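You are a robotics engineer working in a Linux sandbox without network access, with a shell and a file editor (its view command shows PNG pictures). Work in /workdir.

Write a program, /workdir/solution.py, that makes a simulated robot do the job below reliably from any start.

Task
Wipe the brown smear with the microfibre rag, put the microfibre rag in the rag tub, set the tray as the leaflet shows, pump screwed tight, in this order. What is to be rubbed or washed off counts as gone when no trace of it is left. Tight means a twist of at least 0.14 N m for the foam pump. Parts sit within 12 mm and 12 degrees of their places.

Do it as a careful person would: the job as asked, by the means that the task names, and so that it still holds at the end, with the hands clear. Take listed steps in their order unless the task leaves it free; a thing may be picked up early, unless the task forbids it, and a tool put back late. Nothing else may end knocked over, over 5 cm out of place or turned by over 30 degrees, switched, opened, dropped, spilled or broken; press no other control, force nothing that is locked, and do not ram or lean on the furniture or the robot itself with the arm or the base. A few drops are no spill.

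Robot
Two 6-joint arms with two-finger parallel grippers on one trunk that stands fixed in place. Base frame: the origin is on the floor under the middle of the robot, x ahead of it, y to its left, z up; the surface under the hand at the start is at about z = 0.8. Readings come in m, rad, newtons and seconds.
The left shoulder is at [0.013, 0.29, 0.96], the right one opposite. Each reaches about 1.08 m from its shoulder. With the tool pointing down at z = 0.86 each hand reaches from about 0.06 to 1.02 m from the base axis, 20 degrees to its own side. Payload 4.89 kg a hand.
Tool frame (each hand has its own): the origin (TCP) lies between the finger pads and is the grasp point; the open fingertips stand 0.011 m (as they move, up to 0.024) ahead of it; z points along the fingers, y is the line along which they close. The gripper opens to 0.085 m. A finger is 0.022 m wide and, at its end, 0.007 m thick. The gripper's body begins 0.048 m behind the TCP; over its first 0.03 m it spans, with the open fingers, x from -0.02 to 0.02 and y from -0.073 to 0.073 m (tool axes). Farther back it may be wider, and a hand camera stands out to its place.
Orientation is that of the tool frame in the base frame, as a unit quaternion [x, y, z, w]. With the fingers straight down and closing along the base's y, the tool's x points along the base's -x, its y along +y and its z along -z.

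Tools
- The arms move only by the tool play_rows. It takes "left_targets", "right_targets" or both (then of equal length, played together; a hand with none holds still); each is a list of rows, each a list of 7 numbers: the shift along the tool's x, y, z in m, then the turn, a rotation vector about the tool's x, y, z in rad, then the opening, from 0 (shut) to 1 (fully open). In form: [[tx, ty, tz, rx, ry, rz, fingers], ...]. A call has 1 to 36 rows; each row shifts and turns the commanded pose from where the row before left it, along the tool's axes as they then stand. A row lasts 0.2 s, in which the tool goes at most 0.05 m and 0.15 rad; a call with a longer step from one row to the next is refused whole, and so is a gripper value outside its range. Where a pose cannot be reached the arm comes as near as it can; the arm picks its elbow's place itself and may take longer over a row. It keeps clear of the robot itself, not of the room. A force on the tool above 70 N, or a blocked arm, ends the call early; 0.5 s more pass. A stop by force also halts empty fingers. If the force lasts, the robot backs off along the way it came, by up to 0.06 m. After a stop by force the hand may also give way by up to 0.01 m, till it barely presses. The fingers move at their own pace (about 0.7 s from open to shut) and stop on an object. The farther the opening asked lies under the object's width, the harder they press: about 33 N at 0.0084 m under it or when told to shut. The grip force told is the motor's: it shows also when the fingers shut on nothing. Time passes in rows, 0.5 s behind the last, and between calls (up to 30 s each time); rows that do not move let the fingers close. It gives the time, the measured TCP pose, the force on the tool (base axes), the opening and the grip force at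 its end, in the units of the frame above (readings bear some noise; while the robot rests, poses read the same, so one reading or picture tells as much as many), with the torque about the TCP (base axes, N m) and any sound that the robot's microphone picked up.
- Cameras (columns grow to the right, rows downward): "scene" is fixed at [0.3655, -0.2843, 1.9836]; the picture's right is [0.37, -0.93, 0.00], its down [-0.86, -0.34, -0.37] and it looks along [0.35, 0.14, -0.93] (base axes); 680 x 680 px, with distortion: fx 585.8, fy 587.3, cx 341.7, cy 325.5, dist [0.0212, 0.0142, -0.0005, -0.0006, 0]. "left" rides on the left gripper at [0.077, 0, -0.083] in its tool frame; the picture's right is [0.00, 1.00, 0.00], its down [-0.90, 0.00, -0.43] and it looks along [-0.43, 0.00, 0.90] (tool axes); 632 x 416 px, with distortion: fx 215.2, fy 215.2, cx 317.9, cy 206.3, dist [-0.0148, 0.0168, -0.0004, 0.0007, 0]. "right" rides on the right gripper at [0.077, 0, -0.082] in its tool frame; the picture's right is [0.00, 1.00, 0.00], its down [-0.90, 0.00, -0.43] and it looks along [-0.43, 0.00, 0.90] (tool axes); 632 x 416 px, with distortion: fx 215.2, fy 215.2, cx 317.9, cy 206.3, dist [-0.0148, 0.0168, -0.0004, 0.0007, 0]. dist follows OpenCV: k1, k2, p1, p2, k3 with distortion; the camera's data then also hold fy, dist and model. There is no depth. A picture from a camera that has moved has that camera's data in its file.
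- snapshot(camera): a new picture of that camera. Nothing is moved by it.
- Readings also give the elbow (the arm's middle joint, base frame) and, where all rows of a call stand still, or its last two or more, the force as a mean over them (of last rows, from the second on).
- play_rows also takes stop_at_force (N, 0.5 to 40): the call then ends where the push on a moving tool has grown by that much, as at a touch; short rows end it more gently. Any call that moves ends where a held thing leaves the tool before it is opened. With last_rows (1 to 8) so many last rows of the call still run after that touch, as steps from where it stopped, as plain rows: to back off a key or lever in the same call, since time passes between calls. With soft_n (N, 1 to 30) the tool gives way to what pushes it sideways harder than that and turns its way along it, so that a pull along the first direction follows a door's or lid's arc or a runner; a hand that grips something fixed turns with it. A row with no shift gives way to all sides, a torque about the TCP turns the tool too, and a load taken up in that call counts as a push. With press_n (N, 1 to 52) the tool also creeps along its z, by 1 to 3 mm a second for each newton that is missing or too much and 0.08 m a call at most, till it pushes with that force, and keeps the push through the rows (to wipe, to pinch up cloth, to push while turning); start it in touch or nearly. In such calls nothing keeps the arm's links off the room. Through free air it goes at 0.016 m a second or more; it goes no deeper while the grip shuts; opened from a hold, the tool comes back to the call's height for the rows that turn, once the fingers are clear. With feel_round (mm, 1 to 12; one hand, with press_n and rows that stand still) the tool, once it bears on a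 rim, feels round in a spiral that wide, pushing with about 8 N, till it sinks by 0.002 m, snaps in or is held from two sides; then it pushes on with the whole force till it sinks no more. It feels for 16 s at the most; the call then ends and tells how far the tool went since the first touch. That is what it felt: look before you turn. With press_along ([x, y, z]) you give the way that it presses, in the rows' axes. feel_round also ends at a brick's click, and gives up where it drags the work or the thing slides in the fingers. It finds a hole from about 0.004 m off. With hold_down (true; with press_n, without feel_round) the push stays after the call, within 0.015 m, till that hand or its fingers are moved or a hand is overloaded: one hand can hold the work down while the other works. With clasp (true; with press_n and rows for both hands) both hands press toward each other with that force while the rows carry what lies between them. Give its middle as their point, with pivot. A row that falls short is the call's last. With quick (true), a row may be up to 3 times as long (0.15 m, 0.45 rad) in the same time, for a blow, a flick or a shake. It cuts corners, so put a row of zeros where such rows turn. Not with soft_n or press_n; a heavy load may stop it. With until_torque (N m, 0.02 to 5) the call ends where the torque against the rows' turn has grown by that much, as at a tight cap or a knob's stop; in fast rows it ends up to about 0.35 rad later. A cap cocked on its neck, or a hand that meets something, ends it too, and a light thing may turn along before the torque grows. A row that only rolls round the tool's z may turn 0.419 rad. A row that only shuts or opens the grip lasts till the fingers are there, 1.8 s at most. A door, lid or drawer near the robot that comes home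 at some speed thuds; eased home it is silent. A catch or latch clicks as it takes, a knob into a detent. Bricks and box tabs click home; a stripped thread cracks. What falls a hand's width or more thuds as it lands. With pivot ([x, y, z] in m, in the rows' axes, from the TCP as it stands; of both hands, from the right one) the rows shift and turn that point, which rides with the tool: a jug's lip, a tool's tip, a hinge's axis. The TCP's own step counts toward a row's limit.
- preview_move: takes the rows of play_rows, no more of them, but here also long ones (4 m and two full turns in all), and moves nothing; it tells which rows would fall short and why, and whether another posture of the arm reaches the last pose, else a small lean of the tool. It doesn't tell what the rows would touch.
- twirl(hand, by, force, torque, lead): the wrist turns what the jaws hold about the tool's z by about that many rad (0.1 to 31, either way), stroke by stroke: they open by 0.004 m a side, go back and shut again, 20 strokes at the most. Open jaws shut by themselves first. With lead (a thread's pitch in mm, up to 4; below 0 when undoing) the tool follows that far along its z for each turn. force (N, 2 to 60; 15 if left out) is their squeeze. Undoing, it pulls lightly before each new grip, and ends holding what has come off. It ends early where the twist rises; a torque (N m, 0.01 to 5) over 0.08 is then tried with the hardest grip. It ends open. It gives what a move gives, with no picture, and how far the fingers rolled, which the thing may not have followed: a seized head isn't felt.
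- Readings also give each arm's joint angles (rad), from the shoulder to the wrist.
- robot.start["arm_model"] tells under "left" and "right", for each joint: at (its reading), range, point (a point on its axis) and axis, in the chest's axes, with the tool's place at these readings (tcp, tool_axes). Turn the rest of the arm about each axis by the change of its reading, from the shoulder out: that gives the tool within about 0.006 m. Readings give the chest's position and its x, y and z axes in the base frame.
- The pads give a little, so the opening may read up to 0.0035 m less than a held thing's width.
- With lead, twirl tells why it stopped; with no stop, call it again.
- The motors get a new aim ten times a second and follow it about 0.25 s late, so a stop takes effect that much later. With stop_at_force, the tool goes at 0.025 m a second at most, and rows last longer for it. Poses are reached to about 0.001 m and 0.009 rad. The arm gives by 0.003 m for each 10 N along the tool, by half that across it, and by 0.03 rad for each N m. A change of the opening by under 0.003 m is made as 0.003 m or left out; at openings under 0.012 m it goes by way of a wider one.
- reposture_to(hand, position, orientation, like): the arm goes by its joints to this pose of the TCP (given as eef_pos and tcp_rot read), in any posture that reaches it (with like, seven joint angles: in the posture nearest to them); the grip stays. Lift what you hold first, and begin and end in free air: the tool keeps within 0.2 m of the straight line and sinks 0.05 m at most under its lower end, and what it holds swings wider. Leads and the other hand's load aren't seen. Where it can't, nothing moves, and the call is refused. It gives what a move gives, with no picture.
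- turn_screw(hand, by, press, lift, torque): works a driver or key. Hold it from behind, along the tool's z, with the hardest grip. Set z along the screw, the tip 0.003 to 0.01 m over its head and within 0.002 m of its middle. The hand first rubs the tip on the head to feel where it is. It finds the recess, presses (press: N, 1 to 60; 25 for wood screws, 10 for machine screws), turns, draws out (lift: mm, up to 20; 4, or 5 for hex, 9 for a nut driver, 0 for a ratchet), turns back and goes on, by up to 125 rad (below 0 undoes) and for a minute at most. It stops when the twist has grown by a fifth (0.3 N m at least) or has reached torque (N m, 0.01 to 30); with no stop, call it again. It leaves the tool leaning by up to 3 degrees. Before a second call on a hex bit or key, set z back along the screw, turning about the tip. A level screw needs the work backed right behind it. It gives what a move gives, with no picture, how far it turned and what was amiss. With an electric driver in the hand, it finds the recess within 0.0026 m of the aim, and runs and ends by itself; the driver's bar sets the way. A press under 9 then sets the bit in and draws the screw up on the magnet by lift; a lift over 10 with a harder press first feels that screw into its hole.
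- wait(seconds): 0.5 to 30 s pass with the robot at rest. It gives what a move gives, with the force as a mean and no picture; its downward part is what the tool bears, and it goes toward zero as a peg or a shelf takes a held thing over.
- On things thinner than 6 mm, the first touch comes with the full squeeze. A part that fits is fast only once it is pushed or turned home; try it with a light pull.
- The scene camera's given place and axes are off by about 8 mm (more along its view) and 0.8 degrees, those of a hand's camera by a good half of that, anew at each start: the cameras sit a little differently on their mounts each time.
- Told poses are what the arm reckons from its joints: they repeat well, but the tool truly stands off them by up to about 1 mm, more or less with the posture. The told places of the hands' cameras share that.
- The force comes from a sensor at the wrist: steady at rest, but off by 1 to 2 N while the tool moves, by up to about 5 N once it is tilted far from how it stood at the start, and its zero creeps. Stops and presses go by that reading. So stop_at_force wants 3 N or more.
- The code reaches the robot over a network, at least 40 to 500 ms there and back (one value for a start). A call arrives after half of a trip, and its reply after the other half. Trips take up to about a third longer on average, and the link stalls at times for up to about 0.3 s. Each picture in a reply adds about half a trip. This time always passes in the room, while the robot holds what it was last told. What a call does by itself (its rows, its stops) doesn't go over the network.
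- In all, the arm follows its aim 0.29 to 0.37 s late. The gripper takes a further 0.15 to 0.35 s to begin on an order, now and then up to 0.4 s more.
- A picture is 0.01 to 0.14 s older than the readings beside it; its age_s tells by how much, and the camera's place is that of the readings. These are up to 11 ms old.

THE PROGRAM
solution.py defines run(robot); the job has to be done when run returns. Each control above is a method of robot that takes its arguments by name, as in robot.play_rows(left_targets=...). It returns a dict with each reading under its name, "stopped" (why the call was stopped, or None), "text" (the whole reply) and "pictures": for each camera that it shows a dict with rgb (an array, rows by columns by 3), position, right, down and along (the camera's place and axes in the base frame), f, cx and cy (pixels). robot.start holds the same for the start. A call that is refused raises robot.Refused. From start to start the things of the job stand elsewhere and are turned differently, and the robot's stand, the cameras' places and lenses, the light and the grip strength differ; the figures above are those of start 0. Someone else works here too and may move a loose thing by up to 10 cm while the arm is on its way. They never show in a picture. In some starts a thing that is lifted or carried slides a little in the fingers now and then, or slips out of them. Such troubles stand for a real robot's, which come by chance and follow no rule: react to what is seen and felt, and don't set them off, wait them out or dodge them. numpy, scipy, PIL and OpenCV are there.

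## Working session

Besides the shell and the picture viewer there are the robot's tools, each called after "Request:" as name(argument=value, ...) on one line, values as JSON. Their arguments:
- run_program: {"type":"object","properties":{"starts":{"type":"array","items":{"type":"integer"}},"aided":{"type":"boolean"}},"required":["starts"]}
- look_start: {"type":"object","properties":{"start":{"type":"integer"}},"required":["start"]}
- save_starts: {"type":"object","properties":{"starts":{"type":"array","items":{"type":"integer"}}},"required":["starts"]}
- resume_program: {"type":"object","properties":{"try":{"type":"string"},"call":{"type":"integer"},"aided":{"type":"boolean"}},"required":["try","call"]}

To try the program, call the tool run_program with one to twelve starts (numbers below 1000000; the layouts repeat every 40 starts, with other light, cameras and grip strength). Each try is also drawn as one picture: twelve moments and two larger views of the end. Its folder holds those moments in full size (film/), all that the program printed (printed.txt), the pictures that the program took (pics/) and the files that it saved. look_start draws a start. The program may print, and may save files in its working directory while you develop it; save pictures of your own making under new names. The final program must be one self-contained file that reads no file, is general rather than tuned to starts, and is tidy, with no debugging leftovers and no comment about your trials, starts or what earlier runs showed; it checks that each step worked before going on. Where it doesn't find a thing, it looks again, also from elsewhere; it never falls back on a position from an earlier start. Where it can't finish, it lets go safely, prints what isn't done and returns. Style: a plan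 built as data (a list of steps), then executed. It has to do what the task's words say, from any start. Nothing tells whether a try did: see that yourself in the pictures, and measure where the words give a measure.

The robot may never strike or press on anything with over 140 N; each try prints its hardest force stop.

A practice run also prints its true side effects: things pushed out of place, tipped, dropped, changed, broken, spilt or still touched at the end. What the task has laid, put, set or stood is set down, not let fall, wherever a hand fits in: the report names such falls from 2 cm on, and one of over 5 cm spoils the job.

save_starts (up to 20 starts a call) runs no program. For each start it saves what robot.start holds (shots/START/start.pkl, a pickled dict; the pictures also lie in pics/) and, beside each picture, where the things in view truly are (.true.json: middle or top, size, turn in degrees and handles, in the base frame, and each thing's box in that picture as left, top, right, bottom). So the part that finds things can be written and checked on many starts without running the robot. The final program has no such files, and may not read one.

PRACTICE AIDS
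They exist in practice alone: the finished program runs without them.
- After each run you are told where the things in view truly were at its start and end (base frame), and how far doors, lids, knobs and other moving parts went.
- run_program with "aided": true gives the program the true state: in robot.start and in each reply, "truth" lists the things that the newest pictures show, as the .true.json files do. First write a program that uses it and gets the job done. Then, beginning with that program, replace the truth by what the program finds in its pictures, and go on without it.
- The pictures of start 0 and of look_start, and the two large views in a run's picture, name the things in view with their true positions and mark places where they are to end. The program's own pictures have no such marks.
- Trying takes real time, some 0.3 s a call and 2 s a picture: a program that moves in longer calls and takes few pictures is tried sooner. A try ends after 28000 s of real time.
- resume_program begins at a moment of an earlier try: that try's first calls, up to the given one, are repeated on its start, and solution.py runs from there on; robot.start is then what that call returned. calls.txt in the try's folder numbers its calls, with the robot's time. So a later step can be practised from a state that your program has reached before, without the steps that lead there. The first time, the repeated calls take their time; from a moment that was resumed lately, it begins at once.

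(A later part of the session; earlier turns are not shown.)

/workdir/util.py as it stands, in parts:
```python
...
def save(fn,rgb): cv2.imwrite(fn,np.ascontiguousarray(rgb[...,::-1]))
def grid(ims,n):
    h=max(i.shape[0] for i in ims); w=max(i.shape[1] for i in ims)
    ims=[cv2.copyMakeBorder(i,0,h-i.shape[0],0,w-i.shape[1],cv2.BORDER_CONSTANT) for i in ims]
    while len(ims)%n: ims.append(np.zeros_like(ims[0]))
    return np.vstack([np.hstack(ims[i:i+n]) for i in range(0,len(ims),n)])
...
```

```bash
cd /workdir && cat > endview.py <<'E'
import glob,cv2,numpy as np
from util import grid,save
ims=[]
for s in range(2183,2191):
    fs=sorted(glob.glob(f'runs/064_start{s}/film/*.png'))
    for f in (fs[0],fs[-1]):
        im=cv2.imread(f)[...,::-1]; h,w=im.shape[:2]
        im=im[int(h*.2):int(h*.82),int(w*.05):int(w*.95)]
        im=cv2.resize(im,(480,330)); im=np.ascontiguousarray(im)
        cv2.putText(im,f'{s} {f.split("/")[-1]}',(4,16),0,.55,(255,255,0),2); ims.append(im)
save('v/a.png',grid(ims,4))
E
python endview.py; head -12 runs/064_start2183/printed.txt
```

```text
done: find the things
done: clear the smear
done: wipe the smear
done: put the rag in the tub
done: leave the tub in its place
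done: leave the tray in its place
done: stand the bottle on the tray
done: put the pump in the bottle
the pump is tight after 9.4 rad, under a twist of 0.26 N m
done: screw the pump tight
done: put the bottle in its place
done: put the dish in its place
```

View /workdir/v/a.png

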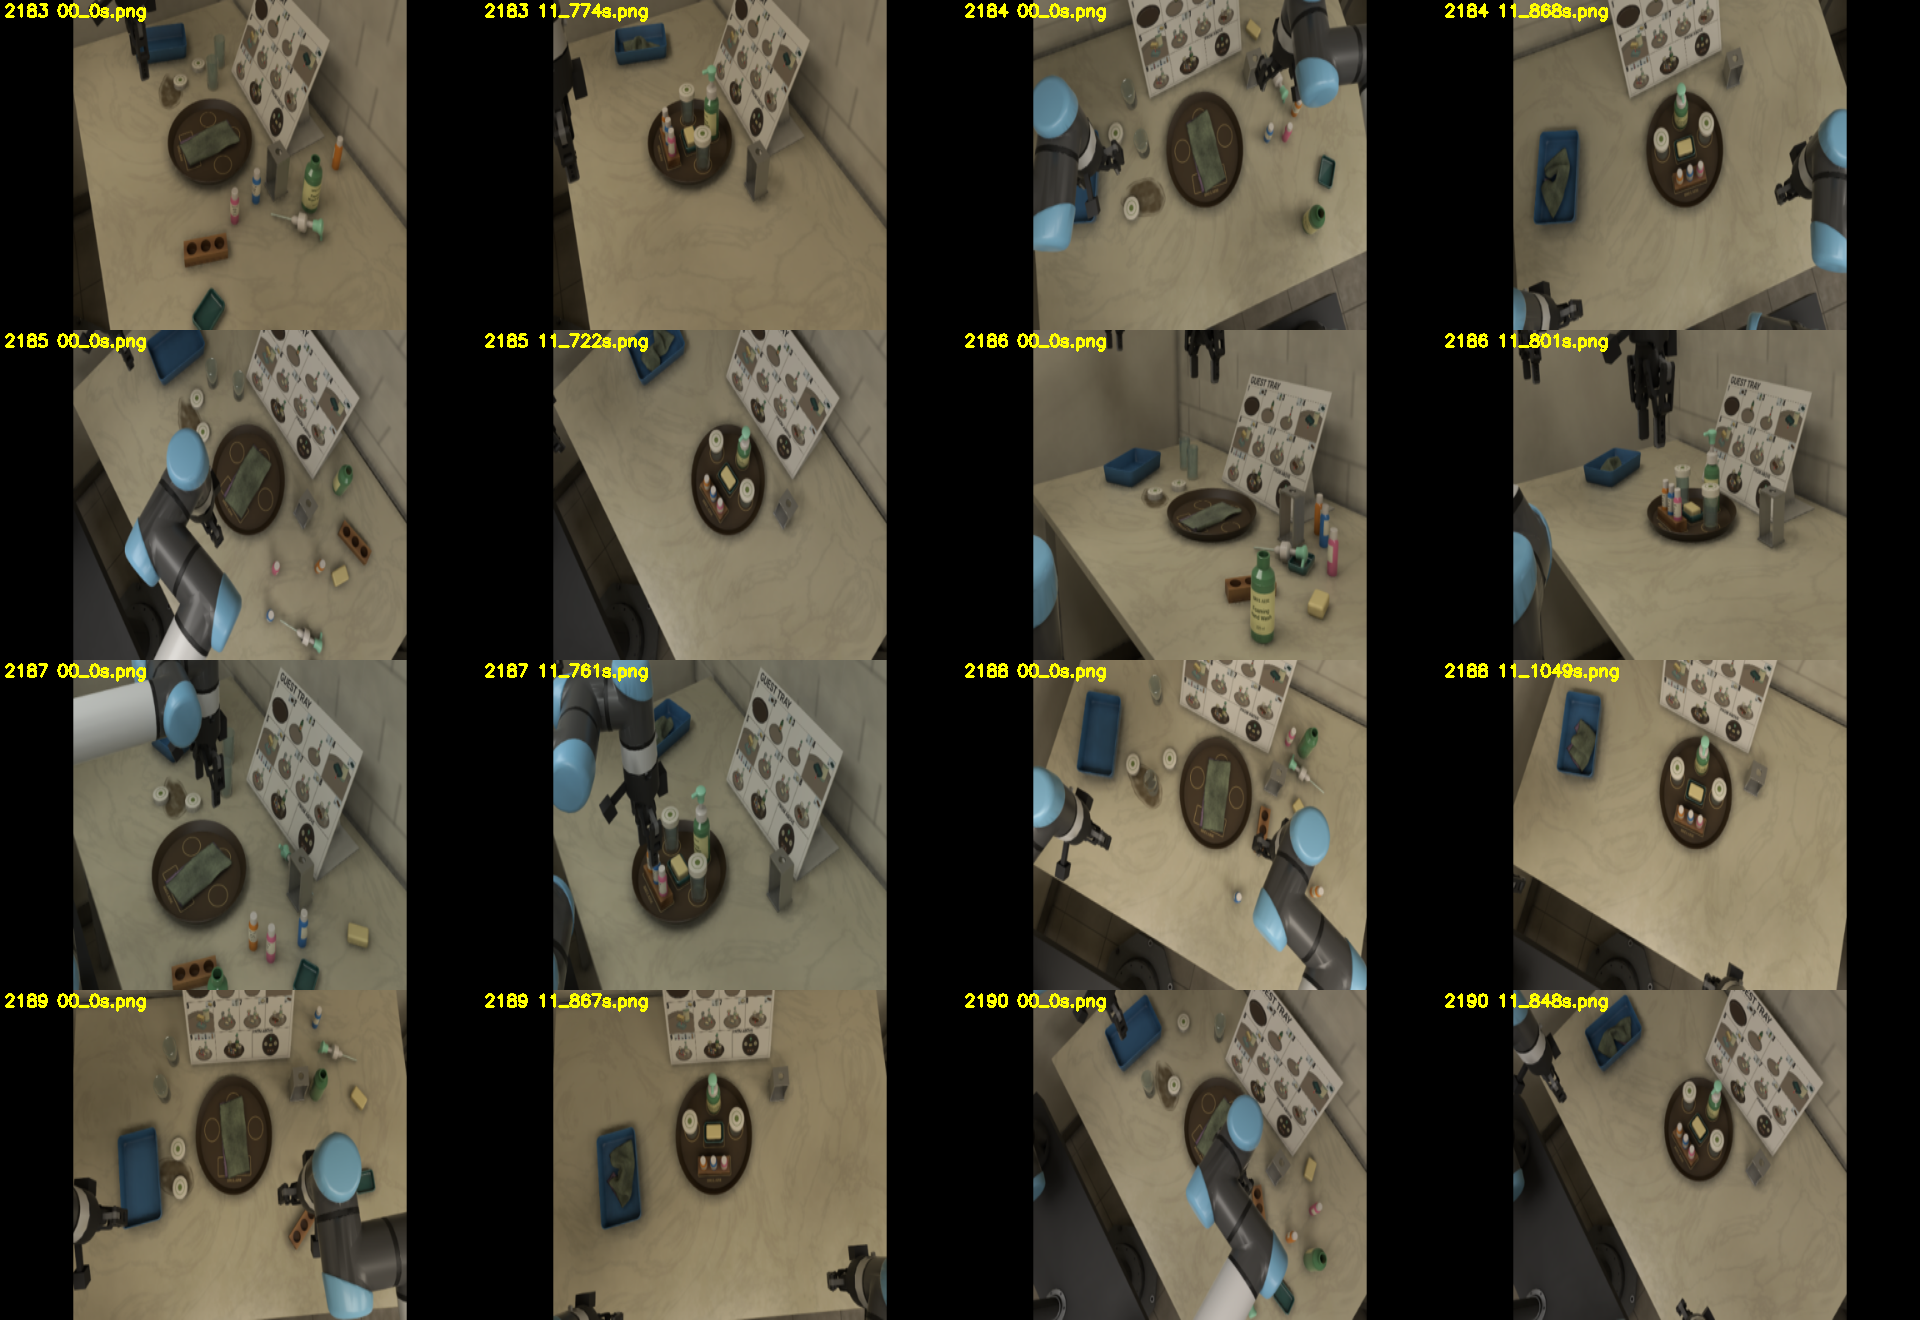

